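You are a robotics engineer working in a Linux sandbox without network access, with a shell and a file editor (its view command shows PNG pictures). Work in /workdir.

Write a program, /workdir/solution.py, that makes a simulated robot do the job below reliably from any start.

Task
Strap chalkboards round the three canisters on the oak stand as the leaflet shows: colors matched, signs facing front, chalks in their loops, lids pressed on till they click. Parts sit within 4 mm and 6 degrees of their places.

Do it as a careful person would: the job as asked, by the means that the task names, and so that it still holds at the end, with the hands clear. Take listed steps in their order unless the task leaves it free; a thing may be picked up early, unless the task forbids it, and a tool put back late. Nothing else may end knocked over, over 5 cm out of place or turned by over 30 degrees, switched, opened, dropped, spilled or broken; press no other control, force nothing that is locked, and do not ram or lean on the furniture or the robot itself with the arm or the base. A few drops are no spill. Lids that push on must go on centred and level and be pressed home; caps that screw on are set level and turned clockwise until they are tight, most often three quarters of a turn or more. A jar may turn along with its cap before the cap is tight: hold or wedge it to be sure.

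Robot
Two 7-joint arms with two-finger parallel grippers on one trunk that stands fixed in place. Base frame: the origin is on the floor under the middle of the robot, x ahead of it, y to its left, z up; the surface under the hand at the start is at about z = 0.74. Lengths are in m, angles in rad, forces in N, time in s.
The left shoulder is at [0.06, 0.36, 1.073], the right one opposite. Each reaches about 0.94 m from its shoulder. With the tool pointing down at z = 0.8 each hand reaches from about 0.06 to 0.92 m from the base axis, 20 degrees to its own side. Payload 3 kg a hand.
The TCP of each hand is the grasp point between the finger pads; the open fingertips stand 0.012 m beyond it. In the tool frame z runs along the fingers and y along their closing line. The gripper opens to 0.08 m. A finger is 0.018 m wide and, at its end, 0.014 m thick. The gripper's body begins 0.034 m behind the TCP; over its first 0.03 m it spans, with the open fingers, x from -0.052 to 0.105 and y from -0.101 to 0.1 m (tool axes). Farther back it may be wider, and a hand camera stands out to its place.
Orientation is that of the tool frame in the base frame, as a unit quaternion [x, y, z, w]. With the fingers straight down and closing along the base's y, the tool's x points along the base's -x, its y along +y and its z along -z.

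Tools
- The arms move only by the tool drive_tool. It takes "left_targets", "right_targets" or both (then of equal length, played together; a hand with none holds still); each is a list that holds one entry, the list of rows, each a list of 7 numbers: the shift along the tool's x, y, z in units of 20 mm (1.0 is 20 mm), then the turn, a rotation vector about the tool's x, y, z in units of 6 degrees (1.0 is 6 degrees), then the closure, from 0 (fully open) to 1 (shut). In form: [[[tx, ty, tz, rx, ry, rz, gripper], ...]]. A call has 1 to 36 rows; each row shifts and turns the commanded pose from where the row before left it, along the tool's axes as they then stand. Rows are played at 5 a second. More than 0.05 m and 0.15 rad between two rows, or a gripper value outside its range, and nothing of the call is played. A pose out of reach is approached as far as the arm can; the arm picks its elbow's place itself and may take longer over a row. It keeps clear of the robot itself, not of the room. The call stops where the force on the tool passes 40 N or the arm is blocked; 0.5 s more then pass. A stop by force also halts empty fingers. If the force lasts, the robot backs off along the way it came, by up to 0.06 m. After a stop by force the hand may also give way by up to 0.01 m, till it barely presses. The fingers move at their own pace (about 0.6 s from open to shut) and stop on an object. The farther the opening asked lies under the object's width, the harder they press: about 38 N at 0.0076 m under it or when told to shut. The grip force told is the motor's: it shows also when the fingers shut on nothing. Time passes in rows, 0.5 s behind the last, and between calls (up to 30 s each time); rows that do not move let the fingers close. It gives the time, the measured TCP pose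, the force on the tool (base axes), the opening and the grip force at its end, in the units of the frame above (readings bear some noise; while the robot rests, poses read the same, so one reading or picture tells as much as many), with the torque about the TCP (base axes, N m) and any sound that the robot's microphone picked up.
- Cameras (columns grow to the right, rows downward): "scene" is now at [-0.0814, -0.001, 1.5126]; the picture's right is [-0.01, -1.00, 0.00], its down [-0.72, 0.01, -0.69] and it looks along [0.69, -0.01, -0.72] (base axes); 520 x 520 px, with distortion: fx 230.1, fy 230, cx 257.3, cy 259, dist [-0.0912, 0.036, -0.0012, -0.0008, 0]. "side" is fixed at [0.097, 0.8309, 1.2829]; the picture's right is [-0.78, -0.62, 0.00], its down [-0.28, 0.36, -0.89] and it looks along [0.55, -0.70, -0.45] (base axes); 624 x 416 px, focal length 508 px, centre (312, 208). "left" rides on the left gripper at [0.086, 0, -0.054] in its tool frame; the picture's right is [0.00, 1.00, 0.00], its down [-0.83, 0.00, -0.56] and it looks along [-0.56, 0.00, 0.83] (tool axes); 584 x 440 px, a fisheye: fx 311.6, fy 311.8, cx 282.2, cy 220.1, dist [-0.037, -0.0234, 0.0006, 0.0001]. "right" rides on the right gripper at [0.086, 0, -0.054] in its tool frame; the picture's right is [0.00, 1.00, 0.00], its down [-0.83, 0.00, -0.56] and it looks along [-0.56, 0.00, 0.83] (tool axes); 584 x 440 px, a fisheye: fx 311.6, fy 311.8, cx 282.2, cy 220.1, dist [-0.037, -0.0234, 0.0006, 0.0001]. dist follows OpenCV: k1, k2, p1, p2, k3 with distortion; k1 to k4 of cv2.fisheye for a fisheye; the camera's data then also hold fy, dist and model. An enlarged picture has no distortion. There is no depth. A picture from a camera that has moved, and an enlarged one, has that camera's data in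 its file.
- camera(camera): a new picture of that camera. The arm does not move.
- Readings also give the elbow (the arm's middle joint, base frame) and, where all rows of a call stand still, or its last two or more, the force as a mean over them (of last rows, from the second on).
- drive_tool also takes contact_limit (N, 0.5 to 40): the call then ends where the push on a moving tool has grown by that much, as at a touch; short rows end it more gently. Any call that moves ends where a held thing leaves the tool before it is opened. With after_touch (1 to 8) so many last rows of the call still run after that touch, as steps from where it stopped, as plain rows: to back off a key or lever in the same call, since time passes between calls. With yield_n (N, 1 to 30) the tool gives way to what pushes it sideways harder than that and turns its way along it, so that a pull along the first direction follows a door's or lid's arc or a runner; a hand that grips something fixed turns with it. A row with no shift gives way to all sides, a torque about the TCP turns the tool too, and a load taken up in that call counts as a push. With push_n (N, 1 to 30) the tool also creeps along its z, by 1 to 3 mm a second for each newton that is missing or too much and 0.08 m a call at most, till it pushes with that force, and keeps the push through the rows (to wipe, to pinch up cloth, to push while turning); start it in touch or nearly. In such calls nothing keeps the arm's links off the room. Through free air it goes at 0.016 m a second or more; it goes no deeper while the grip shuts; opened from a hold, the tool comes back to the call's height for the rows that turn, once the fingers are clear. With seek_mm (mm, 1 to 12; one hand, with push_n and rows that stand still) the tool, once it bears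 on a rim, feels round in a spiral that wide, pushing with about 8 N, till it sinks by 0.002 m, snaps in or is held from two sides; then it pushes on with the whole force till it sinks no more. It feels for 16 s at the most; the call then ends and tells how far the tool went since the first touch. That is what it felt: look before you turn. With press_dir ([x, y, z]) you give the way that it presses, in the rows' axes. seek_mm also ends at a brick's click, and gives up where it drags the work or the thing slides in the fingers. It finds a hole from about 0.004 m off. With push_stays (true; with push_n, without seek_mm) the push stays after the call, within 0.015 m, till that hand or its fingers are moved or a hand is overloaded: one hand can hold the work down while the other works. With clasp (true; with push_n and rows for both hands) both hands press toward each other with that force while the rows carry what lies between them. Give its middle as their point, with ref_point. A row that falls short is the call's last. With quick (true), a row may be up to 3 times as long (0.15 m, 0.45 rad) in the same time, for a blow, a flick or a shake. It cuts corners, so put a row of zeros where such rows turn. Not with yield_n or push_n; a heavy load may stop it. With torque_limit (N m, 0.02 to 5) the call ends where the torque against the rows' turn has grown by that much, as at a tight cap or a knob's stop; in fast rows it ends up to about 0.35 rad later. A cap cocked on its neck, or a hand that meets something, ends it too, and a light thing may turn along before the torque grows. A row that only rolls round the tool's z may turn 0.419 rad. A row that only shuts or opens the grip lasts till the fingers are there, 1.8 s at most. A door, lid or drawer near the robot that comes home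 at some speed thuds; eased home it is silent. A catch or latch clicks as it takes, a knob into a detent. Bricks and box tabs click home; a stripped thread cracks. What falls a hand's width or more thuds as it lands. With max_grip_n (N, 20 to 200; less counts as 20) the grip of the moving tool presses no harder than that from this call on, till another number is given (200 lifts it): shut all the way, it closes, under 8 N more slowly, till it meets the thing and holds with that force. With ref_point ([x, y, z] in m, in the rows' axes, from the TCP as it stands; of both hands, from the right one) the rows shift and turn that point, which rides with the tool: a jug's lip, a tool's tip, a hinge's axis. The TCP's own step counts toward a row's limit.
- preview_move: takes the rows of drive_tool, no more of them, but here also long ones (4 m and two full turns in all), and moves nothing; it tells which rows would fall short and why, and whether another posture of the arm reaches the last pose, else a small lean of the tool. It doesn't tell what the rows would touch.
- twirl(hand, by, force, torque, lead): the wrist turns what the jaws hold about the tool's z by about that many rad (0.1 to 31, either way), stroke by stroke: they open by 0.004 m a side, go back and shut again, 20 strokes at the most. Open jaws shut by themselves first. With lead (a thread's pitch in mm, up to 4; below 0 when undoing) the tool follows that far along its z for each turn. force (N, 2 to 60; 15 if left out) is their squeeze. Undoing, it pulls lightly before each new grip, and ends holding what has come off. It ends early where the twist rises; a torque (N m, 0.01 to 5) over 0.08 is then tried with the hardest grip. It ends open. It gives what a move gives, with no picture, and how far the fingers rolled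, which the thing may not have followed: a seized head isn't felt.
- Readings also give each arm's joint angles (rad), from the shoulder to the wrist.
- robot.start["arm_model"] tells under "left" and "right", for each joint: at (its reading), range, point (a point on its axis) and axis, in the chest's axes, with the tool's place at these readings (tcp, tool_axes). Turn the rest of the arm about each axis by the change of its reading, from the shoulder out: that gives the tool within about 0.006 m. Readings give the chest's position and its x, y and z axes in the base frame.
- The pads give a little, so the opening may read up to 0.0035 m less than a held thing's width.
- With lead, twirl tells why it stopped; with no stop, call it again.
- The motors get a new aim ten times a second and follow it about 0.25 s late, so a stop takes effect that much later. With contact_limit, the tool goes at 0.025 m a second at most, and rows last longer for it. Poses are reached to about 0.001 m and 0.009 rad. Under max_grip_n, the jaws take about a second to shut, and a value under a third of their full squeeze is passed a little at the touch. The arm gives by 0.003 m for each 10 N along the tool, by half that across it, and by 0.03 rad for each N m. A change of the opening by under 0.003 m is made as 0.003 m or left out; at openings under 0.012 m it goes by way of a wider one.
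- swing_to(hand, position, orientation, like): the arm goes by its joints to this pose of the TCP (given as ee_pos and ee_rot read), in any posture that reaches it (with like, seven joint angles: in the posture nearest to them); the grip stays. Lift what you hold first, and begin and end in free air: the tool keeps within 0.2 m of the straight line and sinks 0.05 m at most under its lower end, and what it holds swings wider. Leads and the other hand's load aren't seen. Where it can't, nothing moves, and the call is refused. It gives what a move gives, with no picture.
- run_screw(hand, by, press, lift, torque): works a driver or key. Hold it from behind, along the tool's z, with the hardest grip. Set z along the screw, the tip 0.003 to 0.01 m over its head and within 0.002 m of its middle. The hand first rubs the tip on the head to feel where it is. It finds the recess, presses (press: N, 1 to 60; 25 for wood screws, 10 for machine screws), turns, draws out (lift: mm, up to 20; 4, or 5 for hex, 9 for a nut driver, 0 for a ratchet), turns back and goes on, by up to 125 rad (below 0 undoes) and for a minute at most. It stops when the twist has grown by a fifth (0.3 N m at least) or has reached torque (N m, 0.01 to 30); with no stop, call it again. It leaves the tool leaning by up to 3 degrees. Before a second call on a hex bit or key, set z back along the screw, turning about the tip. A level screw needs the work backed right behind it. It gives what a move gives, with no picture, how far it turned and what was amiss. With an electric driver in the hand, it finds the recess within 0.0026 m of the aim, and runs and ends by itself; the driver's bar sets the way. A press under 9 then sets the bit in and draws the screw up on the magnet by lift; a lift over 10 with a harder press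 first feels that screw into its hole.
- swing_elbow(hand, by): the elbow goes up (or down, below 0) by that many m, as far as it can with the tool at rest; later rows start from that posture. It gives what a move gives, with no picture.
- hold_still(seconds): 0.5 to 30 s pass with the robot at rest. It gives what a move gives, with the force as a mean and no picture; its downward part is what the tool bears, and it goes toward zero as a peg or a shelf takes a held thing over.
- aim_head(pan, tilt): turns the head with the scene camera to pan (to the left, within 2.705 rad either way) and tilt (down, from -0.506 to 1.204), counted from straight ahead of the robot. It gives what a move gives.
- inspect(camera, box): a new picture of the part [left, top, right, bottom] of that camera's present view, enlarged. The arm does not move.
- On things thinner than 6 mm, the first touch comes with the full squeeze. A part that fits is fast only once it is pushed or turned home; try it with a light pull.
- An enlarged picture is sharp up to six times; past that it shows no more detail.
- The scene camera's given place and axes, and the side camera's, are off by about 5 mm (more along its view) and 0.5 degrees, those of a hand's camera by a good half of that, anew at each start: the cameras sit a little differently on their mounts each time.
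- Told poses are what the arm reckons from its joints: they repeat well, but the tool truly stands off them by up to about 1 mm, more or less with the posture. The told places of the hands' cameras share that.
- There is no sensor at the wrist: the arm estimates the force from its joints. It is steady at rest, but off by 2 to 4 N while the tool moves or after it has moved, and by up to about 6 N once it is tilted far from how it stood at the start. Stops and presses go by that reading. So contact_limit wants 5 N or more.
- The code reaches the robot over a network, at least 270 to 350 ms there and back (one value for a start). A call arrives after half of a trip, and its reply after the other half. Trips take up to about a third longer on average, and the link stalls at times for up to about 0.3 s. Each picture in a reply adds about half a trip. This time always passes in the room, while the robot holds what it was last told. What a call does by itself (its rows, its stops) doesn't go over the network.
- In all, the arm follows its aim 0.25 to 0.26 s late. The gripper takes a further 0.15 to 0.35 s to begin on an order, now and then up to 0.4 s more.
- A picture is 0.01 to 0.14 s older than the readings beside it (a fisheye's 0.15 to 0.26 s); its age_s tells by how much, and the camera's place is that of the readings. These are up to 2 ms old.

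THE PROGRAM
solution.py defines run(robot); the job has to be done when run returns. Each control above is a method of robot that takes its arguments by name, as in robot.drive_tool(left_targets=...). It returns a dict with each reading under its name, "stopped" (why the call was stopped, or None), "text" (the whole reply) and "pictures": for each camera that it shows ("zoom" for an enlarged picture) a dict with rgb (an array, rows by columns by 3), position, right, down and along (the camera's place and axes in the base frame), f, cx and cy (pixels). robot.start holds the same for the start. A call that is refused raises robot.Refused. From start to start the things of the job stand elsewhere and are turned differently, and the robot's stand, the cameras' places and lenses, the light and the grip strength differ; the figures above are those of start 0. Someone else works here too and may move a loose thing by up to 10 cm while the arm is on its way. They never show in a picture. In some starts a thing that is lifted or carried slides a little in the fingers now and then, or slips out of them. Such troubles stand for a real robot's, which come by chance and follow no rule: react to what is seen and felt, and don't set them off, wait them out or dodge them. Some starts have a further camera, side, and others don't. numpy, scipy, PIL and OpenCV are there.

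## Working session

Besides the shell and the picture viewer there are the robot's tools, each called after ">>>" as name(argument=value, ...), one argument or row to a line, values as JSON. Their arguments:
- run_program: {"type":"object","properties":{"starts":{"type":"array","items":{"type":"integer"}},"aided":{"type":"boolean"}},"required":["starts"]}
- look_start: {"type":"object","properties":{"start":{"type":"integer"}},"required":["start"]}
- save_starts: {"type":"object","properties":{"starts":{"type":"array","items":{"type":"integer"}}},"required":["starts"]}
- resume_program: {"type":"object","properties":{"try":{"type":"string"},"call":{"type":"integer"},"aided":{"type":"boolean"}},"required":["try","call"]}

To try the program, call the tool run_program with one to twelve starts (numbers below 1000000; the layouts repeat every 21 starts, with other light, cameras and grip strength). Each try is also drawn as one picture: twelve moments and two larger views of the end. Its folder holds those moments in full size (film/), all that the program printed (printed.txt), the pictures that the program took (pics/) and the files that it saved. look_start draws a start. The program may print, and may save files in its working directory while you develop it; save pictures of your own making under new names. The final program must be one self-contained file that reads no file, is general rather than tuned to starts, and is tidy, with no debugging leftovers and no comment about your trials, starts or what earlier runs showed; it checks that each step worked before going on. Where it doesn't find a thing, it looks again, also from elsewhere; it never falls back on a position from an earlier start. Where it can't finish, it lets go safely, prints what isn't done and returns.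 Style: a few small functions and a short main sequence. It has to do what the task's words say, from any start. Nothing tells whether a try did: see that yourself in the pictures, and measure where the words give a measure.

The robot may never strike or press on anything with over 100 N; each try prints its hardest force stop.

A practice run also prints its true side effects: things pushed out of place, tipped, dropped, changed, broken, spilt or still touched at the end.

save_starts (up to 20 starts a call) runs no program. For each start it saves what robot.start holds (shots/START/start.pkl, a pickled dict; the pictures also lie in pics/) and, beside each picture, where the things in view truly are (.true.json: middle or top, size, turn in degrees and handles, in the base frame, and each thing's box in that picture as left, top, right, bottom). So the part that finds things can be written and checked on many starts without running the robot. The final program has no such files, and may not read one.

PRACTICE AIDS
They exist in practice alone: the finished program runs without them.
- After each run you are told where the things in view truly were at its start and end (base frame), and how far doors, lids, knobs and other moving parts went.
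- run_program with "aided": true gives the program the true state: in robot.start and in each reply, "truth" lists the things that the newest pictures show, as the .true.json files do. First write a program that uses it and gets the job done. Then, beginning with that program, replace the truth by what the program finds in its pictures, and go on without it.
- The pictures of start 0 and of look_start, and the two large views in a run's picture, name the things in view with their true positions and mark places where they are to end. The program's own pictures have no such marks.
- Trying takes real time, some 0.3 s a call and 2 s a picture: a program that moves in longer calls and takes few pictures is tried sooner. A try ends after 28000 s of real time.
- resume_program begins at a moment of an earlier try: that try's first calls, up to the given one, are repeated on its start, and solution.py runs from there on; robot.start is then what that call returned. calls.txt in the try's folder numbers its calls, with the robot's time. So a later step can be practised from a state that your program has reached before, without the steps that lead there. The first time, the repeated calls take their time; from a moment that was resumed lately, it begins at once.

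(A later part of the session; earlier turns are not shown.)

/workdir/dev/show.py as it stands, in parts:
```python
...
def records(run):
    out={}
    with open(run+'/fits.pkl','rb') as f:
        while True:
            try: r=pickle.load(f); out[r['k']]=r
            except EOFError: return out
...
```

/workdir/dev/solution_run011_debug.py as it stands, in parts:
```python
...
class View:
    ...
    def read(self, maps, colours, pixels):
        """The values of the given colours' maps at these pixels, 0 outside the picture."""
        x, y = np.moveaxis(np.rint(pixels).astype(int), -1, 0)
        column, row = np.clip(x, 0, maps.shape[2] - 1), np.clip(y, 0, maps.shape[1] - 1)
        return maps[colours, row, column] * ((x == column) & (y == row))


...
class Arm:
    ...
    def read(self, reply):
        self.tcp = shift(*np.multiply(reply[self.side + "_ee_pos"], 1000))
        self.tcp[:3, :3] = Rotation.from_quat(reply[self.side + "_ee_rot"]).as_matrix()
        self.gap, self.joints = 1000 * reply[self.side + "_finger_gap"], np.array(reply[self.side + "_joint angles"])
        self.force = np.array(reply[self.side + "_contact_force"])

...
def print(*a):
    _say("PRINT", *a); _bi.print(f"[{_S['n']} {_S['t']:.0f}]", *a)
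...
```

```bash
cd /workdir && cat src/3_arm.py src/4_plan.py
```

```text
# ---------------------------------------------------------------- the robot

class Setback(Exception):
    """A step did not work; the table is looked over again before the next try."""


class Camera:
    def __init__(self, robot, name):
        self.robot, self.name, self.mount = robot, name, np.eye(4)
        self.lens = robot.camera(camera=name)["pictures"][name]

    def zoom(self, told, point, radius, foreground=()):
        """An enlarged picture of a ball round a point, from the camera's present pose."""
        x, y, z = carry(inverse(told), point)
        off_axis, focal = np.hypot(x, y) + 1e-9, self.lens["f"]
        fisheye, size = self.lens.get("model") == "fisheye", np.array(self.lens["rgb"].shape[1::-1])
        spread, depth = (np.arctan2(off_axis, z), np.hypot(off_axis, z)) if fisheye else (off_axis / z, z)
        half = min(focal * np.arctan2(radius, depth), 0.45 * size.min())
        middle = np.clip([self.lens["cx"], self.lens["cy"]] + focal * spread * np.array([x, y]) / off_axis, half, size - half)
        reply = self.robot.inspect(camera=self.name, box=[int(edge) for edge in (*(middle - half), *(middle + half))])
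        return View(reply["pictures"]["zoom"], self, foreground)


class Arm:
    MAX_STRETCH, MAX_TWIST = 714, 152

    def __init__(self, robot, side):
        self.robot, self.side, self.sign = robot, side, 1 if side == "left" else -1
        self.shoulder = np.multiply(robot.start["chest position"], 1000) + [60, 360 * self.sign, 0]
        self.home = shift(300, 700 * self.sign, self.shoulder[2] + 25) @ DOWN
        self.read(robot.start)
        self.aim, self.opening, self.home_joints, self.clicked = self.tcp, self.gap, None, False
        self.camera = Camera(robot, side)
        self.eye = inverse(self.tcp) @ camera_pose(self.camera.lens)

    def read(self, reply):
        self.tcp = shift(*np.multiply(reply[self.side + "_ee_pos"], 1000))
        self.tcp[:3, :3] = Rotation.from_quat(reply[self.side + "_ee_rot"]).as_matrix()
        self.gap, self.joints = 1000 * reply[self.side + "_finger_gap"], np.array(reply[self.side + "_joint angles"])
        self.force = np.array(reply[self.side + "_contact_force"])

    def look(self, point, radius):
        return self.camera.zoom(self.tcp @ self.eye, point, radius, [(PALM + finger_solids(self.gap), self.tcp)])

    def twist(self, pose):
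        """How far the wrist is turned from the middle of its range, and the hand's yaw counted on from there."""
        middle = bearing(pose[:3, 3] - self.shoulder) - 45 * self.sign
        twist = (bearing(pose[:3, 1]) - 90 - middle + 180) % 360 - 180
        return twist, middle + twist

    def effort(self, pose):
        """A cost that grows toward the arm's limits and is infinite beyond them."""
        wrist = pose[:3, 3] - 207 * pose[:3, 2] - self.shoulder
        along = wrist @ pose[:3, 2]
        stretch, twist = np.hypot(along, np.sqrt(wrist @ wrist - along ** 2) - 88), abs(self.twist(pose)[0])
        if stretch > self.MAX_STRETCH or twist > self.MAX_TWIST:
            return np.inf
        return (max(stretch - 650, 0) / 38) ** 3 + 0.6 * (twist / self.MAX_TWIST) ** 2

    def line(self, start, end, step):
        """Poses along a straight line, with the wrist turning the way that its range allows."""
        yaw0, yaw1 = self.twist(start)[1], self.twist(end)[1]
        lean, way = turn(z=-yaw0) @ start, end[:3, 3] - start[:3, 3]
        tilt = to_step(inverse(lean) @ turn(z=-yaw1) @ end)[3:]
        count = int(max(np.linalg.norm(way) / step, (abs(yaw1 - yaw0) + np.linalg.norm(tilt)) / 8)) + 1
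        for share in np.arange(1, count + 1) / count:
            pose = turn(z=yaw0 + share * (yaw1 - yaw0)) @ lean @ turn(*share * tilt)
            pose[:3, 3] = start[:3, 3] + share * way
            yield pose

    def move(self, *goals, step=45, **options):
        """Drives through the goals; gives the reason if it was stopped."""
        poses = [pose for start, end in zip((self.aim, *goals), goals) for pose in self.line(start, end, step)]
        for first in range(0, len(poses), 36):
            path = [self.aim, *poses[first:first + 36]]
            rows = [[*map(float, to_step(inverse(a) @ b) / ([20] * 3 + [6] * 3)), float(np.clip(1 - self.opening / 80, 0, 1))]
                    for a, b in zip(path, path[1:])]
            reply = self.robot.drive_tool(**{self.side + "_targets": [rows]}, **options)
            self.read(reply)
            self.clicked |= bool(re.search("heard.*(snap|click)", reply["text"]))
            miss = to_step(inverse(path[-1]) @ self.tcp)
            lost = reply["stopped"] or np.abs(miss).max() > 3
            self.aim = self.tcp if lost else path[-1] @ from_step(0.3 * miss)
            if reply["stopped"]:
                return reply["stopped"]
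        return None

    def go(self, *goals, step=45, within=3.0):
        """Moves through free air and makes sure of arriving."""
        for _ in range(4):
            stopped = self.move(*goals, step=step)
            if stopped:
                raise Setback(f"the {self.side} arm was stopped: {stopped}")
            goals = goals[-1:]
            miss = np.abs(to_step(inverse(goals[0]) @ self.tcp))
            if miss.max() < within:
                return
        if miss.max() > 3:
            raise Setback(f"the {self.side} arm fell short")

    def tuck_elbow(self):
        """At home, takes up the posture of the first time there, as the elbow wanders during the work."""
        if self.home_joints is None:
            self.home_joints = self.joints
        if np.abs(self.joints - self.home_joints).max() > 0.35:
            self.read(self.robot.swing_to(hand=self.side, position=list(self.home[:3, 3] / 1000), like=list(self.home_joints),
                                          orientation=list(Rotation.from_matrix(self.home[:3, :3]).as_quat())))
            self.aim = self.tcp

    def grip(self, opening):
        self.opening = opening
        self.move(*[self.aim] * 5)


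# ---------------------------------------------------------------- planning

Plan = namedtuple("Plan", "cost arm grasp start goal")
JAW_ROOM = 12


def lattice(solids, spacing):
    grids = [np.meshgrid(*(np.linspace(a, b, int((b - a) / spacing) + 2) for a, b in zip(s.low, s.high))) for s in solids]
    return np.concatenate([np.stack(grid, -1).reshape(-1, 3) for grid in grids])


PALM_POINTS = lattice([*PALM, CAMERA_BAR], 13)


def depths(points, scene, margin):
    """For each thing nearby, grown by the margin, how far the points would have to rise to be above it."""
    for solids, pose in scene:
        grown = [s._replace(high=s.high + [0, 0, margin]) if s.hole else s._replace(low=s.low - margin, high=s.high + margin)
                 for s in solids]
        size = np.linalg.norm(np.abs([corner for s in grown for corner in s[:2]]).max(0))
        above = carry(inverse(pose), points[np.linalg.norm(points[:, :2] - pose[:2, 3], axis=1) < size] + [0, 0, 300])
        if len(above):
            yield 300 - cast(grown, above, np.tile(-pose[2, :3], (len(above), 1)))[0].min()


def covered(points, scene, margin):
    return any(depth > 0 for depth in depths(points, scene, margin))


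def hand_fits(cell, part, pose, grasp, others):
    """Whether the open hand can come straight down on the part at this pose, and shut."""
    palm, opened, shutting = (carry(pose @ grasp.pose, points) for points in (
        PALM_POINTS, lattice(finger_solids(grasp.width + JAW_ROOM), 4), lattice(finger_solids(grasp.width, JAW_ROOM), 4)))
    own = [(part.solids, pose)]
    return palm[:, 2].min() > cell.level + 6 and not (
        covered(palm, others + own, 4.5) or covered(shutting, others, 0.5) or covered(opened, own, 0))


def leaflet_cost(cell, tcp):
    """The leaflet leans back behind the stand; the less the hand reaches over there, the better."""
    x, y, z = (carry(tcp, PALM_POINTS) - cell.stand.pose[:3, 3]).T
    return np.max((x - 85 - 0.35 * z) * (np.abs(y) < 400), initial=0) / 15


def easiest_hold(cell, arm, part, pose, grasp):
    """The cost of holding the part so at this pose, and that pose, spun as suits the arm if the part is round."""
    others = cell.scene(part)
    spun = [pose @ turn(z=spin) for spin in (range(0, 360, 15) if part.round else [0])]
    options = [(arm.effort(p @ grasp.pose), p) for p in spun]
    options = [(cost + leaflet_cost(cell, p @ grasp.pose) + view_cost(arm, part, p, grasp, others), p)
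               for cost, p in options if cost < np.inf]
    for cost, p in sorted(options, key=lambda option: option[0]):
        if hand_fits(cell, part, p, grasp, others):
            return cost, p
    return np.inf, pose


def view_cost(arm, part, pose, grasp, scene):
    """A chalk's loop is small, and the hand's camera must see it past the lids."""
    if part.kind is not CHALK:
        return 0
    mouth = carry(pose, np.array([0, 0, 24.0]))
    eye = (shift(z=35) @ pose @ grasp.pose @ arm.eye)[:3, 3]
    return 5 * hidden(mouth + np.array([[8, 0, 0], [-8, 0, 0], [0, 8, 0], [0, -8, 0]]), eye, scene).mean()


def plan_move(cell, part, start, goal):
    """The easiest way for one arm to take the part from start to goal; its cost is infinite if there is none."""
    best = Plan(np.inf, None, None, start, goal)
    for grasp, arm in product(sorted(part.kind.grasps, key=lambda g: g.cost), cell.arms):
        if grasp.cost < best.cost:
            setting, end = easiest_hold(cell, arm, part, goal, grasp)
            if grasp.cost + setting < best.cost:
                taking, begin = easiest_hold(cell, arm, part, start, grasp)
                best = min(best, Plan(grasp.cost + setting + taking, arm, grasp, begin, end), key=lambda plan: plan.cost)
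    return best


def free_spots(cell, part):
    """Places on the bare table, clear of everything else, those nearest to the farther shoulder first."""
    x, y = cell.stand.pose[:2, 3]
    spots = np.array(list(product(np.arange(x - 400, x + 30, 20), np.arange(y - 600, y + 600, 20), [cell.level])))
    disc = lattice([box((-66, 66), (-66, 66), (0, 0))], 10)
    disc, others, given = disc[np.linalg.norm(disc, axis=1) < 68], cell.scene(part), []
    far = np.max([np.linalg.norm(spots - arm.shoulder, axis=1) for arm in cell.arms], 0)
    for spot in spots[far.argsort()]:
        if all(np.linalg.norm(spot - other) > 45 for other in given):
            if cell.bare(spot + disc) and not covered(spot + disc, others, 5):
                given.append(spot)
                yield spot


def stops(cell, part, goal):
    """Where a part can be set down to be taken anew: on the table or in the empty place of one like it."""
    spots = () if part.kind.support else free_spots(cell, part)
    on_table = ((shift(*(spot - goal[:3, 3])) @ goal, None) for spot in spots)
    yield from islice(on_table, 3)
    yield from ((twin.host.pose @ twin.seat, twin.host) for twin in cell.twins(part) if twin is not part)
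    yield from islice(on_table, 8)


def plan_part(cell, part, goal):
    """The next move for a part: straight to its goal or, if that is much harder, to a stop on the way.
    Gives the plan and what the part is set on, which is None for the table."""
    best, host = plan_move(cell, part, part.pose, goal), part.host
    cost = best.cost
    for index, (stop, base) in enumerate(stops(cell, part, goal) if cost > 7 else ()):
        if index > 4 and cost < np.inf:
            break
        onward = plan_move(cell, part, stop, goal).cost + 4
        if onward < cost:
            first = plan_move(cell, part, part.pose, stop)
            if first.cost + onward < cost:
                best, host, cost = first, base, first.cost + onward
    return best, host
```

```bash
cd /workdir && cat src/5_find.py src/6_job.py
```

```text
# ---------------------------------------------------------------- knowing where things are

CONFIRMED = 0.5
RESTING = (6, 6, 0.7, 0.4, 0.4, 6)


class Cell:
    """The robot and what it knows of the table."""

    def __init__(self, robot):
        self.arms = [Arm(robot, "left"), Arm(robot, "right")]
        robot.aim_head(pan=0.0, tilt=0.75)
        self.head, self.views, self.level = Camera(robot, "scene"), [], 740.0
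        self.parts = canister_set()
        self.stand = self.parts[0]

    def scene(self, skip=None):
        """The solids on the table, with the rack and the chalk holder but without the part to skip."""
        things = [(p.solids, p.pose) for p in self.parts if p is not skip]
        things += [(p.kind.support, p.pose if p.taken_from is None else p.taken_from) for p in self.parts]
        return [(solids, pose) for solids, pose in things if solids and pose is not None]

    def twins(self, part):
        """The parts just like this one that are not yet in place, itself included."""
        return [p for p in self.parts if p.kind is part.kind and p.colour == part.colour and not p.placed]

    def bare(self, points):
        """Whether the head camera saw the bare table top at all these points."""
        return np.max([view.read(view.colours, PALE, view.project(points)) for view in self.views], 0).min() > 0.5

    def route(self, start, goal, height):
        """Up to the height, across and down; the way across stays in front of the leaflet."""
        ends = [shift(z=max(height - pose[2, 3], 0)) @ pose for pose in (start, goal)]
        if distance(*ends) > 60 and self.stand.pose is not None:
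            ends[1:1] = [shift(x=min(self.stand.pose[0, 3] - 20 - pose[0, 3], 0)) @ pose for pose in ends]
        return [*ends, goal]

    def travel(self, arm, goal):
        arm.go(*self.route(arm.aim, goal, self.level + 235))

    def bring(self, arm, goal, part, hold):
        """Carries a part gently, and no higher than the things on its way demand."""
        body = np.concatenate([PALM_POINTS, lattice(finger_solids(arm.gap), 12), carry(hold, lattice(part.solids, 12))])
        corners, others = self.route(arm.aim, goal, 0), self.scene(part)
        poses = [pose for start, end in zip(corners, corners[1:]) for pose in arm.line(start, end, 20)]
        height = max((pose[2, 3] + depth for pose in poses for depth in depths(carry(pose, body), others, 14)), default=0)
        arm.go(*self.route(arm.aim, goal, height), step=28)

    def park(self):
        for arm in self.arms:
            if distance(arm.tcp, arm.home) > 10:
                self.travel(arm, arm.home)
                arm.tuck_elbow()


def sightings(cell, part, views):
    return [(part, view, cell.scene(part) + view.foreground) for view in views]


def refine(cell, part, views, slack=RESTING, frame=None, by_colour=False):
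    """Corrects a part's pose if the pictures confirm it near there; gives the confirmed share of its edges, else 0."""
    before = part.pose
    reach = int(np.clip(5 / views[0].pixel_size(before[:3, 3]), 6, 16))
    share = fit(sightings(cell, part, views), before if frame is None else frame, slack, reach=reach, by_colour=by_colour)
    if share < CONFIRMED:
        part.pose = before
    return share * (share >= CONFIRMED)


def find(cell, part, views, low=(300, -900), high=(1100, 750)):
    """Searches the pictures for a part; its pose becomes None if it isn't there."""
    taken = [p.pose for p in cell.parts if p is not part and p.kind is part.kind and p.pose is not None]
    others = [(p.solids, p.pose) for p in cell.parts if p is not part and p.pose is not None]
    guesses = [guess for view in views for guess in search(part, view, cell.level + part.kind.height, low, high)]
    guesses = [(score, pose) for score, pose in guesses if all(distance(pose, other) > 28 for other in taken)
               and not covered(np.array([[*pose[:2, 3], cell.level]]), others, -4)]
    best, best_pose = 0, None
    for score, part.pose in sorted(guesses, key=lambda guess: -guess[0])[:6]:
        share = refine(cell, part, views, by_colour=True)
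        if share and share + score / 2 > best:
            best, best_pose = share + score / 2, part.pose
    part.pose = best_pose
    return best > 0


def photograph_table(cell):
    cell.park()
    told = camera_pose(cell.head.lens)
    cell.views = [cell.head.zoom(told, np.array([700, y, cell.level]), 340) for y in (380, -70, -520)]


def survey(cell):
    """Looks the table over with the head camera: checks each loose part, and searches for those that are gone."""
    photograph_table(cell)
    loose, stand_was = [p for p in cell.parts if p is cell.stand or not p.placed], cell.stand.pose
    for part in loose:
        if part.pose is not None and not refine(cell, part, cell.views, by_colour=True):
            part.pose = None
    for part in loose:
        if part.pose is None:
            find(cell, part, cell.views)
    if stand_was is not None:
        if cell.stand.pose is None or np.abs(to_step(inverse(stand_was) @ cell.stand.pose)).max() < 2:
            cell.stand.pose = stand_was
        for part in cell.parts[1:]:
            if part.placed:
                part.pose = cell.stand.pose @ inverse(stand_was) @ part.pose


def look_from(cell, arm, point, rotation, away, radius, aside=0):
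    """Points the hand's camera at a point from a distance, or a little past it, and takes a picture."""
    pose = rotation.copy()
    pose[:3, 3] = point - carry(pose @ arm.eye, np.array([aside, 0, away])) + pose[:3, 3]
    if distance(arm.tcp, pose) > 250:
        cell.travel(arm, pose)
    else:
        arm.go(pose)
    return arm.look(point, radius)


def sweep(cell, part):
    """Searches for a part with the hands' cameras, which see behind what hides it from the head."""
    for arm in cell.arms:
        for x, y in product((560, 780), (40, 360)):
            point = np.array([x, y * arm.sign, cell.level])
            view = look_from(cell, arm, point, turn(z=bearing(point - arm.shoulder)) @ DOWN, 360, 400)
            if find(cell, part, [view]):
                return
        cell.park()
    raise Setback(f"the {part.name} was not found")


def calibrate_hand(cell, arm):
    """Finds how the hand's camera sits on its mount by looking at one part from several sides; gives that part."""
    marks = [p for p in cell.parts if p.kind in (CANISTER, STRAP) and p.pose is not None]
    if not marks:
        raise Setback("there is nothing to calibrate on")
    mark = min(marks, key=lambda p: np.linalg.norm(p.pose[:3, 3] - arm.shoulder - [480, 0, 0]))
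    arm.opening, views = 80, []
    for yaw, roll, lean, away, aside in ((-30, 0, -14, 230, 0), (-80, 0, 24, 210, 0), (-10, 0, 15, 200, 110), (-10, 0, 15, 200, -110),
                                         (0, 22, 8, 220, 0), (30, -22, 8, 220, 0), (90, 0, 24, 170, 0)):
        point = carry(mark.pose, mark.middle)
        facing = turn(z=bearing(point - arm.shoulder) - arm.sign * (yaw + 20))
        views.append(look_from(cell, arm, point, facing @ DOWN @ turn(roll, lean), away, 70, aside))
        if len(views) == 1 and not find(cell, mark, views, point[:2] - 40, point[:2] + 40):
            raise Setback(f"the {mark.name} was not where it had been seen")
    for reach in (24, 6):
        share = fit(sightings(cell, mark, views), mark.pose, (20, 20, 20, 0.3, 0.3, 10), (3, 3, 4, 0.4, 0.4, 0.4), reach)
    if share < 0.6:
        raise Setback(f"the {arm.side} camera's pictures do not agree")
    return mark


def calibrate(cell):
    """Sets the three cameras and the table's height right against the arms' own readings."""
    for camera in (cell.head, *(arm.camera for arm in cell.arms)):
        camera.mount = np.eye(4)
    survey(cell)
    marks = []
    for arm in cell.arms:
        marks.append(calibrate_hand(cell, arm))
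        cell.park()
    cell.level = np.mean([mark.pose[2, 3] for mark in marks])
    for part in cell.parts:
        if part not in marks:
            part.pose = None
    seen = [sighting for mark in marks for sighting in sightings(cell, mark, cell.views)]
    for reach in (18, 6):
        share = fit(seen, np.eye(4), (0,) * 6, (5, 5, 8, 0.5, 0.5, 0.5), reach)
    if share < CONFIRMED:
        raise Setback("the head camera does not agree with the hands' cameras")


# ---------------------------------------------------------------- moving parts

def holding(arm, grasp):
    return grasp.width - min(4, grasp.width - 1.2) < arm.gap < grasp.width + 3


def look_at(arm, part, pose=None):
    pose = part.pose if pose is None else pose
    return arm.look(carry(pose, part.middle), min(part.radius + 12, 130))


def feel_toward(arm, goal, within):
    """Moves slowly to a pose and makes sure of arriving; tells whether the way was free."""
    for _ in range(4):
        if arm.move(goal, step=5, contact_limit=7):
            return False
        if np.abs(to_step(inverse(goal) @ arm.tcp)).max() < within:
            break
    return True


def pick(cell, part, plan):
    """Measures the part from close by and takes it; gives its pose in the hand."""
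    arm, grasp, views = plan.arm, plan.grasp, []
    part.pose, arm.opening = plan.start, grasp.width + JAW_ROOM
    if part.kind is BOARD:
        views.append(look_from(cell, arm, part.pose[:3, 3], part.pose @ turn(z=90) @ DOWN @ turn(y=-10), 170, 60))
        arm.go(shift(z=60) @ part.pose @ grasp.pose)
    else:
        cell.travel(arm, shift(z=60) @ part.pose @ grasp.pose)
    views.append(look_at(arm, part))
    leaning = (4, 4, 0.7, 1.5, 1.5, 6) if part.kind.support else RESTING
    if not refine(cell, part, views, leaning):
        raise Setback(f"the {part.name} is not where it was seen")
    tcp = part.pose @ grasp.pose
    arm.go(shift(z=26) @ tcp, within=0.8)
    if not feel_toward(arm, tcp, 1.5) and distance(arm.tcp, tcp) > 3:
        raise Setback(f"the fingers met something above the {part.name}")
    x, _, z, _, pivot, _ = to_step(inverse(arm.tcp) @ tcp)
    arm.grip(0)
    if not holding(arm, grasp):
        raise Setback(f"the fingers did not get the {part.name}")
    if part.taken_from is None:
        part.taken_from = part.pose
    return from_step([x, 0, z, 0, pivot, 0]) @ inverse(grasp.pose)


def measure_in_hand(cell, arm, part, hold):
    """The part's pose in the hand; it may have slid down or pivoted between the fingers."""
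    view, best, best_hold = look_at(arm, part, arm.tcp @ hold), 0, hold
    guesses = [(0, 0, 0.06, (0.6, 0.5, 0.6, 0.7, 1.2, 0.6)), *((slide, pivot, 0, (3, 0.5, 3, 0.7, 6, 0.6))
               for slide, pivot in product((0, 5, 10), (0, 8, -8, 16, -16, 26, -26)))]
    for index, (slide, pivot, bonus, slack) in enumerate(guesses):
        if index < 2 or best < 0.8:
            part.pose = shift(z=-slide) @ arm.tcp @ turn(y=pivot) @ hold
            share = refine(cell, part, [view], slack, arm.tcp)
            if share and share + bonus > best:
                best, best_hold = share + bonus, inverse(arm.tcp) @ part.pose
    return best_hold


def lower(arm, tcp, entry):
    """Slides the held part down into its place; tells whether it got all the way."""
    if feel_toward(arm, shift(z=entry + 4) @ tcp, 0.45):
        arm.move(shift(z=-1.5) @ tcp, step=2, contact_limit=6)
    return arm.tcp[2, 3] < tcp[2, 3] + 3


def press(arm):
    """Presses a lid down, harder and harder, until it clicks."""
    for force in (21, 27, 33, 40):
        if not arm.clicked:
            arm.move(shift(z=-40) @ arm.aim, step=1.2, contact_limit=force)
    return arm.clicked


def place(cell, part, plan, host, hold):
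    """Measures the held part and its host from one standpoint and sets the one on the other, or on the table.
    If it catches, it is tried again, and then a little to each side. Tells whether it went in."""
    arm, goal, kind = plan.arm, plan.goal, part.kind
    entry, seat = kind.entry * bool(host or kind.support), inverse(host.pose) @ goal if host else None
    for attempt, nudge in enumerate(((0, 0), (0, 0), (1.6, 0), (-1.6, 0), (0, 1), (0, -1))):
        hover = goal @ shift(*kind.hover) @ inverse(hold)
        if attempt:
            arm.go(shift(z=max(hover[2, 3] - arm.aim[2, 3], 0)) @ arm.aim, hover, step=8)
        else:
            cell.bring(arm, hover, part, hold)
        if not holding(arm, plan.grasp):
            raise Setback(f"the {part.name} slipped out of the fingers")
        hold = measure_in_hand(cell, arm, part, hold)
        if host:
            view = arm.look(goal[:3, 3], 130) if host is cell.stand else look_at(arm, host)
            if not refine(cell, host, [view], (4, 4, 1, 0.6, 0.6, 3)):
                return False
            goal = host.pose @ seat
        arm.clicked, tcp = False, goal @ inverse(hold)
        tcp[:2, 3] += tcp[:2, :2] @ nudge
        if lower(arm, tcp, entry) and (kind is not LID or not host or press(arm)):
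            part.pose = arm.tcp @ hold
            return True
    return False


def let_go(arm, grasp):
    arm.grip(grasp.width + JAW_ROOM)
    arm.go(shift(z=5) @ arm.aim, shift(z=55) @ arm.aim, step=15)


def misfit(part):
    """How far a part is from its place, as the greater of mm and degrees."""
    error = inverse(part.host.pose @ part.seat) @ part.pose
    tilt = np.degrees(np.arccos(np.clip(error[2, 2], -1, 1)))
    return max(np.linalg.norm(carry(error, part.middle) - part.middle), 0.7 * tilt,
               0 if part.round else 0.7 * abs(bearing(error[:2, 0])))


def lift_and_place(cell, part, plan, host, hold):
    """Tells whether the part is down at its goal; a setback is passed on only when the hand is empty."""
    try:
        plan.arm.go(shift(z=5) @ plan.arm.aim, shift(z=45) @ plan.arm.aim, step=12)
        return place(cell, part, plan, host, hold)
    except Setback as setback:
        if not holding(plan.arm, plan.grasp):
            raise
        print("Setback:", setback)
        return False


def move_part(cell, part, plan, host):
    """Takes a part and sets it down as planned; if that fails, it is put back."""
    try:
        hold = pick(cell, part, plan)
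        back = plan._replace(goal=part.pose)
        if not lift_and_place(cell, part, plan, host, hold):
            lift_and_place(cell, part, back, None, hold)
            raise Setback(f"the {part.name} would not go into its place")
    finally:
        let_go(plan.arm, plan.grasp)
    if not refine(cell, part, [look_at(plan.arm, part)], (2, 2, 1.5, 2, 2, 3)):
        raise Setback(f"the {part.name} is not where it was set down")
    if host is part.host:
        if part.round:
            part.pose = part.pose @ turn(z=-bearing((inverse(host.pose) @ part.pose)[:2, 0]))
        part.placed = host is None or misfit(part) < 3


def try_to_install(cell, part):
    """Looks the table over and makes the next move that brings the part to its place."""
    survey(cell)
    if all(twin.pose is None for twin in cell.twins(part)):
        sweep(cell, part)
    if part is cell.stand:
        part.placed = part.pose[0, 1] > 0
        goal = part.pose @ turn(z=180)
    else:
        goal = part.host.pose @ part.seat
    if part.placed:
        return
    twins = [twin for twin in cell.twins(part) if twin.pose is not None]
    other = min(twins, key=lambda twin: plan_move(cell, twin, twin.pose, goal).cost) if len(twins) > 1 else twins[0]
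    part.pose, part.taken_from, other.pose, other.taken_from = other.pose, other.taken_from, part.pose, part.taken_from
    plan, host = plan_part(cell, part, goal)
    if plan.arm is None:
        raise Setback(f"no hand can take the {part.name} to its place")
    move_part(cell, part, plan, host)


def persist(action, done, tries):
    for _ in range(tries):
        try:
            action()
            if done():
                return True
        except Setback as setback:
            print("Setback:", setback)
    return False


def run(robot):
    cell = Cell(robot)
    if persist(lambda: calibrate(cell), lambda: True, 4):
        for part in cell.parts:
            if part.host is None or part.host.placed:
                persist(lambda: try_to_install(cell, part), lambda: part.placed, 6)
    cell.park()
    left = [part.name for part in cell.parts if not part.placed]
    print("Not done: " + ", ".join(left) if left else "The set is complete.")
```

```bash
cd /workdir && cat dev/debug.py dev/build.sh dev/top.sh dev/ev.sh dev/show.py dev/sub.py dev/plantest.py dev/layouts.py; nproc; free -g
```

```text
# ======== development only: logging
import time as _time, pickle as _pickle, traceback as _tb, os as _os, builtins as _bi
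np.set_printoptions(precision=2, suppress=True, linewidth=200)
_LOG = open("log.txt", "w"); _S = {"t": 0, "n": 0, "k": 0, "truth": {}, "cpu": 0}
def _say(*a):
    _bi.print(f"[{_S['n']:3d} {_S['t']:6.1f}]", *a, file=_LOG); _LOG.flush()
def print(*a):
    _say("PRINT", *a); _bi.print(f"[{_S['n']} {_S['t']:.0f}]", *a)
class _Robot:
    def __init__(s, r): s._r = r; s.start = r.start; s.Refused = r.Refused
    def __getattr__(s, name):
        def call(**kw):
            r = getattr(s._r, name)(**kw); _S["n"] += 1; _S["t"] = r.get("t", _S["t"])
            if r.get("truth"): _S["truth"] = r["truth"]
            if name == "drive_tool":
                h = "left" if "left_targets" in kw else "right"
                extra = [l for l in r["text"].split("\n") if l and not l.startswith(("left", "right", "chest", "head", "t:", "stop"))]
                _say("   drive", h[0], len(kw[h + "_targets"][0]), np.array(r[h + "_ee_pos"]) * 1e3, "F", np.array(r[h + "_contact_force"]), "gap %.1f" % (r[h + "_finger_gap"] * 1e3), np.array(r[h + "_joint angles"]).round(1) if len(kw[h + "_targets"][0]) > 9 and "contact_limit" not in kw else "",
                     {k: v for k, v in kw.items() if "targets" not in k} or "", "STOP " + str(r["stopped"])[11:75] if r["stopped"] else "", extra or "")
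            if name == "swing_to": _say("   SWING", kw["hand"], np.array(r[kw["hand"] + "_joint angles"]), r["stopped"] or "")
            return r
        return call
_vinit = View.__init__
def _view_init(s, picture, camera, foreground=()):
    _vinit(s, picture, camera, foreground); s.rgb = picture["rgb"]; s.n = _S["n"]
    s.raw = {k: v for k, v in picture.items()}
    _os.makedirs("v", exist_ok=True); cv2.imwrite(f"v/{s.n}.png", s.rgb[..., ::-1])
View.__init__ = _view_init
_fit = fit
def fit(sg, frame, slack, mount_slack=(0,) * 6, reach=8, **kw):
    p0 = sg[0][0].pose; m0 = sg[0][1].camera.mount
    share = _fit(sg, frame, slack, mount_slack, reach, **kw)
    p, v = sg[0][:2]; head = v.camera.name == "scene"; _S["k"] += 1
    rec = dict(k=_S["k"], kind=p.kind.name, colour=p.colour, name=p.name, before=p0, after=p.pose, frame=frame, slack=slack, reach=reach, share=share, mount=m0, cam=v.camera.name,
               views=[(x[1].n, {k: a for k, a in x[1].raw.items() if k != "rgb"}, [([tuple(s) for s in so], po) for so, po in x[2]]) for x in sg])
    if not head or share < 0.6 and _S.get("tracking"):
        with open("fits.pkl", "ab") as f: _pickle.dump(rec, f)
        _say(f" fit#{_S['k']}", p.name, v.camera.name, [x[1].n for x in sg], "share %.2f" % share, "moved", to_step(inverse(frame) @ p.pose @ inverse(p0) @ frame), "at", to_step(p.pose))
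    if any(mount_slack): _say(" mount", v.camera.name, to_step(v.camera.mount), "share %.2f" % share)
    return share
def _wrap(name, after=None):
    f = globals()[name]
    def g(*a, **kw):
        t = _time.process_time(); r = f(*a, **kw)
        _say(name.upper(), *[x.name for x in a if isinstance(x, Part)], *(after(r, *a) if after else ()), "cpu %.1f" % (_time.process_time() - t)); return r
    globals()[name] = g
_wrap("survey", lambda r, c: [" ".join("%s:%s" % (p.name[:2] + p.name[-6:-1].split("(")[-1][:1], "None" if p.pose is None else "%.0f,%.0f,%.0f" % tuple(to_step(p.pose)[[0, 1, 5]])) for p in c.parts if not p.placed or p is c.stand)])
_wrap("find", lambda r, c, p, *a: [r, None if p.pose is None else to_step(p.pose)])
_wrap("plan_part", lambda r, c, p, g: ["cost %.1f" % r[0].cost, r[0].arm and r[0].arm.side, r[0].grasp and (r[0].grasp.width, round(np.degrees(np.arcsin(r[0].grasp.pose[2, 0])))), "on", r[1] and r[1].name, "goal", to_step(r[0].goal)])
_wrap("lower", lambda r, arm, tcp, e: [r, "off", to_step(shift(*arm.tcp[:3, 3]) @ inverse(shift(*tcp[:3, 3])))[:3]])
_wrap("misfit", lambda r, p: ["%.2f" % r, to_step(inverse(p.host.pose @ p.seat) @ p.pose)])
_persist = persist
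def persist(action, done, tries): return _persist(action, done, min(tries, globals().get("_TRIES", 99)))
_run = run
def run(robot):
    try: _run(_Robot(robot))
    except Exception: print(_tb.format_exc())
    _say("END cpu", _time.process_time())
#!/bin/sh
# build.sh            -> final program;  build.sh debug [extra.py] -> with logging
cd /workdir; cat src/[1-9]_*.py > solution.py
[ "$1" = debug ] && cat dev/debug.py $2 >> solution.py
python3 -m pyflakes solution.py 2>/dev/null; python3 -c "import solution" && wc -l solution.py
#!/bin/sh
# top.sh RUNDIR... : one line per event of note
for r in "$@"; do echo "== $r"; grep "PRINT\|MISFIT\|LOWER False\|PLAN_PART\|heard\|SWING\|END" $r/log.txt | sed "s/   */ /g; s/\[ /[/g; s/ cpu.*//; s/ goal .*//; s/drive.*CL/CL/; s/drive.*{'contact_limit': \([0-9]*\)}.*\['/CL\1 /; s/PLAN_PART//" | cut -c1-130; done
#!/bin/sh
# ev.sh RUNDIR [from to] : condensed log
f=${2:-0}; t=${3:-99999}
awk -v f=$f -v t=$t '{s=$0; sub(/^\[ */,"",s); n=s+0} n>=f && n<=t' $1/log.txt | grep -v "FIND\|scene \[" | sed "s/   */ /g; s/\[ /[/g; s/ cpu.*//; s/{'contact_limit': \([0-9]*\)}/CL\1/" | cut -c1-${W:-200}
# show.py RUNDIR [-c cols] [-s size] [-k] [-r] fitnumbers...  overlays of logged fits -> /tmp/a.png ; -r refit with present code, -k colour classes too, -n no overlay
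exec(open('/workdir/dev/off.py').read())
KINDS={k.name:k for k in (STAND,CANISTER,STRAP,BOARD,LID,CHALK)}
def records(run):
    out={}
    with open(run+'/fits.pkl','rb') as f:
        while True:
            try: r=pickle.load(f); out[r['k']]=r
            except EOFError: return out
def rebuild(run,r,pose='after'):
    kind=KINDS[r['kind']]; c=r['colour'] if kind.colour is None else GREEN
    p=Part(kind,c); p.pose=r[pose]; cam=Cam(); cam.mount=r['mount']; cam.name=r['cam']; sg=[]
    for n,raw,scene in r['views']:
        rgb=cv2.imread(f'{run}/v/{n}.png')[...,::-1].copy()
        v=View(dict(raw,rgb=rgb),cam); v.rgb=rgb; v.n=n
        sg.append((p,v,[([Solid(*s) for s in so],po) for so,po in scene]))
    return p,sg
if __name__=='__main__':
    import argparse
    a=argparse.ArgumentParser(); a.add_argument('run'); a.add_argument('ks',nargs='+',type=int); a.add_argument('-c',type=int,default=3); a.add_argument('-s',type=int,default=520)
    for f in 'krnb': a.add_argument('-'+f,action='store_true')
    a=a.parse_args(); R=records(a.run); ims=[]
    for k in a.ks:
        r=R[k]; p,sg=rebuild(a.run,r,'before' if a.r or a.b else 'after')
        if a.r: print(k,r['name'],'%.2f -> %.2f'%(r['share'],fit(sg,r['frame'],r['slack'],reach=r['reach'])),to_step(p.pose))
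        for _,v,sc in sg:
            im=v.rgb.copy() if a.n else overlay(v,[p],sc,k=2); cv2.putText(im,f"{k} {r['share']:.2f}",(8,40),0,1.3,(255,255,0),2); ims.append(im)
            if a.k: ims.append(classes(v))
    sheet(ims,min(a.c,len(ims)),a.s)
def sub(f,a,b,n=1):
    f='/workdir/'+f; s=open(f).read(); assert s.count(a)>=1,(f,a); open(f,'w').write(s.replace(a,b) if n==0 else s.replace(a,b,n))
def between(f,a,b,new):
    f='/workdir/'+f; s=open(f).read(); i=s.index(a); j=s.index(b,i) if b else len(s); open(f,'w').write(s[:i]+new+s[j:])
import sys,time,glob; sys.path.insert(0,'/workdir/dev')
exec(''.join(open(f).read() for f in sorted(glob.glob('/workdir/src/[1-4]*.py'))))
from layouts import truth
def fake_arm(side):
    a=Arm.__new__(Arm); a.side=side; a.sign=1 if side=='left' else -1; a.shoulder=np.array([60,360*a.sign,1073.]); a.eye=shift(86,0,-54); return a
class C:
    def twins(s,p): return [q for q in s.parts if q.kind is p.kind and q.colour==p.colour and not q.placed]
    def bare(s,P): return P[:,0].min()>s.front and abs(P[:,1]-s.mid).max()<580
    def scene(s,*skip): return [(p.solids,p.pose) for p in s.parts if p not in skip and p.pose is not None]+s.fixtures
def true_pose(t,kind):
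    P=shift(t['centre'][0]*1e3,t['centre'][1]*1e3,740+kind.height)@turn(z=t['yaw'])
    return P@shift(-8.5,4.5) if kind is STRAP else P@shift(0,-3) if kind is BOARD else P
def cell(s):
    c=C(); c.parts=canister_set(); c.stand=c.parts[0]; c.level=740; c.arms=[fake_arm('left'),fake_arm('right')]; c.fixtures=[]
    T=truth(s)
    for p in c.parts:
        k=p.kind; ts=[t for t in T if t['name'].endswith(k.name) and (k.colour is not None or COLOUR_NAMES[p.colour] in t['name'])]
        if not ts: continue
        T.remove(ts[0]); p.pose=true_pose(ts[0],k)
        if k.support: c.fixtures.append((k.support,p.pose))
    c.front=min(p.pose[0,3] for p in c.parts if p.pose is not None)-65; c.mid=c.stand.pose[1,3]-30
    return c
if __name__=='__main__':
  for s in map(int,sys.argv[1:]):
    c=cell(s); out=[]; t=time.time()
    if c.stand.pose[1,0]>0: c.stand.pose=c.stand.pose@turn(z=180)
    for p in c.parts[1:]:
        goal=p.host.pose@p.seat
        if p.pose is None: out.append('?'); p.pose=goal; continue
        twins=[q for q in c.parts if q.kind is p.kind and q.colour==p.colour and not q.placed and q.pose is not None]
        q=min(twins,key=lambda q:plan_move(c,q,q.pose,goal).cost) if len(twins)>1 else p; q.pose,p.pose=p.pose,q.pose
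        o=''
        for k in range(3):
            pl,direct=plan_part(c,p,goal)
            o+=('%s%+03d%s/%.1f'%(pl.arm.side[0],round(np.degrees(np.arcsin(pl.grasp.pose[2,0]))),{16.8:'L',3.3:'W'}.get(pl.grasp.width,''),pl.cost)) if pl.arm else 'NONE'
            if direct is p.host: break
            p.pose=pl.goal; o+='>' if direct is None else '>>'
        out.append(o)
        p.pose=goal; p.placed=True
    print('%2d'%s,' | '.join(' '.join(out[i:i+3]) for i in range(0,15,3)),round(time.time()-t))
import json,glob,pickle,numpy as np
def truth(s):
    th={}
    for f in glob.glob(f'/workdir/shots/{s}/pics/*.true.json'):
        for t in json.load(open(f))['things']:
            th[(t['name'],tuple(t['centre']))]=t
    return [th[k] for k in sorted(th)]
if __name__=='__main__':
    import cv2
    W=np.full((4*400,5*400,3),255,np.uint8)
    names=set()
    for s in range(20):
        T=truth(s)
        im=np.full((400,400,3),255,np.uint8)
        def P(x,y): return (int(200-(y+0.07)*300),int(380-(x-0.0)*300))
        for sy in(.36,-.36):
            cv2.circle(im,P(.06,sy),int(.80*300),(200,200,200),1); cv2.circle(im,P(.06,sy),int(.88*300),(230,200,200),1); cv2.circle(im,P(.06,sy),4,(0,0,0),-1)
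        for t in T:
            names.add((t['name'],tuple(t['size']),tuple(t['foot_top_z'])))
            n=t['name']; c=t['centre']; col=(255,100,0) if 'blue' in n else (0,160,0) if 'green' in n else (180,100,255) if 'pink' in n else (0,200,200) if 'yellow' in n else (30,80,140)
            a=np.radians(t['yaw']); u=np.array([np.cos(a),np.sin(a)]); v=np.array([-u[1],u[0]])
            if 'stand' in n or 'board' in n:
                pts=[P(*(np.array(c[:2])+u*i*t['size'][0]/2+v*j*t['size'][1]/2)) for i,j in((1,1),(1,-1),(-1,-1),(-1,1))]
                cv2.polylines(im,[np.array(pts)],True,col,1)
            else:
                cv2.circle(im,P(*c[:2]),int(t['size'][1]/2*300)+1,col,1 if 'lid' in n or 'strap' in n else -1)
                if 'strap' in n: cv2.circle(im,P(*(np.array(c[:2])-v*0.048)),3,(0,180,220),-1)
        cv2.putText(im,str(s),(5,25),0,0.8,(0,0,0),2)
        W[400*(s//5):400*(s//5)+400,400*(s%5):400*(s%5)+400]=im
        d=pickle.load(open(f'/workdir/shots/{s}/start.pkl','rb'))
        st=[t for t in T if 'stand' in t['name']][0]
        print(s,len(T),st['centre'][:2],st['yaw'],'straps',[t['yaw'] for t in T if 'strap' in t['name']],'boards',[t['yaw'] for t in T if 'board' in t['name']][0],'side' in d['pictures'], d['pictures']['left']['f'],d['pictures']['scene']['f'])
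    for n in sorted(names): print(n)
    cv2.imwrite('/tmp/a.png',W)
2
               total        used        free      shared  buff/cache   available
Mem:               3           0           3           0           0           3
Swap:              0           0           0
```

```bash
cd /workdir && cat dev/off.py | head -60; ls runs/011_start3 runs/011_start3/film | head -40; python3 dev/show.py runs/011_start3 518 522 -c 2 -s 500
```

```text
import sys,pickle,json,glob,time
exec(open('/workdir/src/1_model.py').read()+open('/workdir/src/2_vision.py').read())
np.set_printoptions(precision=2,suppress=True,linewidth=160)
class Cam:
    def __init__(s,m=None): s.mount=np.eye(4) if m is None else from_step(np.r_[m[:3]*1e3,np.degrees(m[3:])])
def load(f,cam):
    p=pickle.load(open(f,'rb')); v=View(p,cam); v.rgb=p['rgb']; v.name=f.split('/')[-1][:-4]; v.p=p; return v
PAL=[(0,255,0),(255,0,255),(0,128,255),(255,200,0),(255,60,0),(255,255,0),(200,255,100),(0,255,255),(255,255,255),(255,0,0)]
def overlay(v,parts,scene=(),k=1,im=None):
    im=cv2.resize(v.rgb,None,fx=k,fy=k,interpolation=cv2.INTER_CUBIC) if im is None else im
    for p in parts:
        if p.pose is None: continue
        e=predict_edges(p,v,scene)
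        for u,c in zip((v.project(carry(p.pose,e.points))+.5)*k-.5,e.colours):
            cv2.circle(im,(int(u[0]*16),int(u[1]*16)),10,(255,0,0) if c[0]==c[1] else (0,255,0),-1,cv2.LINE_AA,4)
    return im
def classes(v):
    m=v.colours; return (np.array(PAL,np.uint8)[m.argmax(0)]*m.max(0)[...,None]).astype(np.uint8)
def sheet(ims,cols,size=None,f='/tmp/a.png'):
    size=size or ims[0].shape[0]
    ims=[cv2.resize(i,(size,size),interpolation=cv2.INTER_AREA) for i in ims]; ims+=[ims[0]*0]*(-len(ims)%cols)
    cv2.imwrite(f,np.vstack([np.hstack(ims[i:i+cols]) for i in range(0,len(ims),cols)])[...,::-1])
runs/011_start3:
calls.txt
film
film.png
fits.pkl
log.txt
pics
printed.txt
solution.py
v

runs/011_start3/film:
00_0s.png
01_48s.png
02_80s.png
03_128s.png
04_166s.png
05_219s.png
06_297s.png
07_384s.png
08_479s.png
09_596s.png
10_736s.png
11_887s.png
```

View /tmp/a.png

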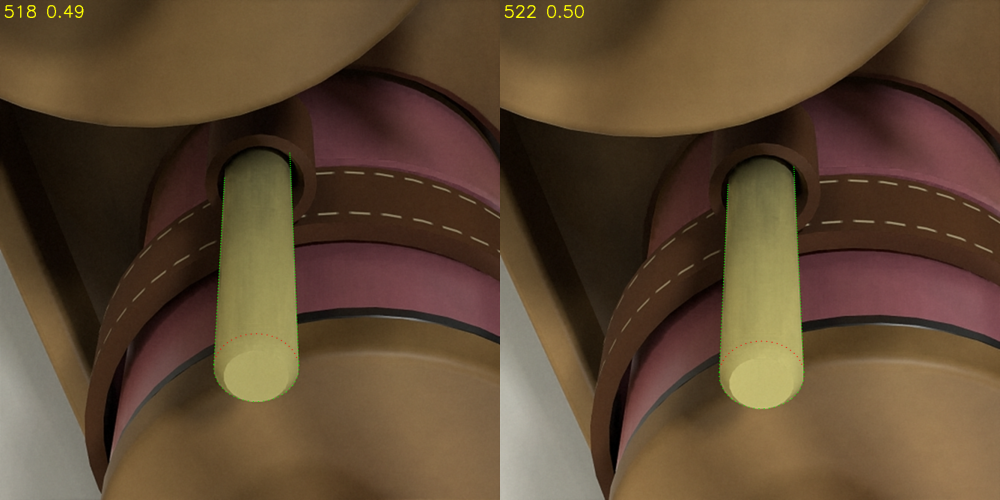

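```bash
cd /workdir && cat > /tmp/w.py <<'E'
exec(open('/workdir/dev/show.py').read().split("if __name__")[0])
for run in sys.argv[1:]:
    R=records(run); seen={}
    for k,r in R.items():
        for n,raw,_ in r['views']: seen[n]=(r['cam'],r['name'])
    for cam in ('left','right'):
        out=[]
        for n,(c,name) in sorted(seen.items()):
            if c!=cam: continue
            rgb=cv2.imread(f'{run}/v/{n}.png')[...,::-1].astype(np.float32)
            px=rgb[::6,::6].reshape(-1,3); g=px.min(1)/(px.max(1)+20); w=np.median(px[g>=np.quantile(g,.75)],0)
            out.append('%d:%.0f/%.2f/%.2f'%(n,w[1],w[0]/w[1],w[2]/w[1]))
        print(run,cam,' '.join(out))
E
python3 /tmp/w.py runs/011_start3; ls runs/011_start3/pics | head
```

```text
runs/011_start3 left 11:148/1.00/0.95 13:165/0.99/0.96 15:173/0.99/0.95 17:149/1.00/0.95 19:149/0.99/0.95 21:141/1.00/0.96 23:171/0.99/0.95 47:136/0.99/0.95 53:185/1.00/0.95 54:184/1.00/0.96 59:130/0.99/0.94 65:146/1.00/0.95 71:185/1.00/0.95 72:169/1.00/0.95 80:144/1.01/0.94 187:113/1.00/0.93 189:137/1.01/0.93 198:165/1.00/0.95 199:166/1.00/0.95 207:155/1.00/0.95 282:156/0.99/0.95 288:175/1.00/0.94 289:139/1.00/0.94 297:158/1.01/0.94 304:159/1.00/0.96 310:155/1.00/0.94 311:122/0.99/0.93 321:162/1.00/0.93 327:156/0.99/0.96 334:165/1.01/0.93 335:123/1.01/0.92 344:162/1.00/0.94 353:142/0.99/0.95 359:174/1.01/0.95 360:170/1.00/0.95 368:147/1.01/0.88
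runs/011_start3 right 26:178/1.01/0.94 28:200/1.00/0.94 30:178/1.01/0.94 32:180/1.01/0.94 34:199/1.01/0.94 36:196/1.01/0.94 38:178/1.00/0.94 86:158/1.01/0.93 94:172/1.00/0.96 95:178/1.01/0.93 103:176/1.01/0.93 110:172/1.00/0.94 116:167/1.01/0.93 117:140/1.01/0.91 122:187/1.01/0.94 128:199/1.01/0.93 137:128/1.02/0.90 138:101/1.03/0.92 146:134/1.01/0.91 153:176/1.00/0.94 169:165/0.99/0.93 175:138/0.99/0.97 176:171/1.01/0.92 181:170/1.00/0.93 214:155/1.01/0.92 216:149/1.01/0.93 222:150/1.01/0.94 223:165/1.01/0.93 230:157/1.01/0.94 231:190/1.02/0.94 235:153/1.01/0.93 236:164/1.02/0.94 243:156/1.01/0.94 244:176/1.02/0.94 250:148/1.01/0.94 256:132/1.02/0.91 258:146/1.01/0.92 266:145/1.01/0.93 267:192/1.01/0.93 275:144/1.01/0.93 374:172/1.01/0.93 380:149/1.01/0.93 381:170/1.01/0.94 389:103/1.21/0.70 395:116/1.21/0.71 403:112/1.21/0.71 411:105/1.21/0.70 417:159/1.00/0.96 418:168/1.01/0.94 423:118/1.18/0.89
000_left.json
000_left.png
000_right.json
000_right.png
000_scene.json
000_scene.png
000_side.json
000_side.png
001_left.json
001_left.png
```

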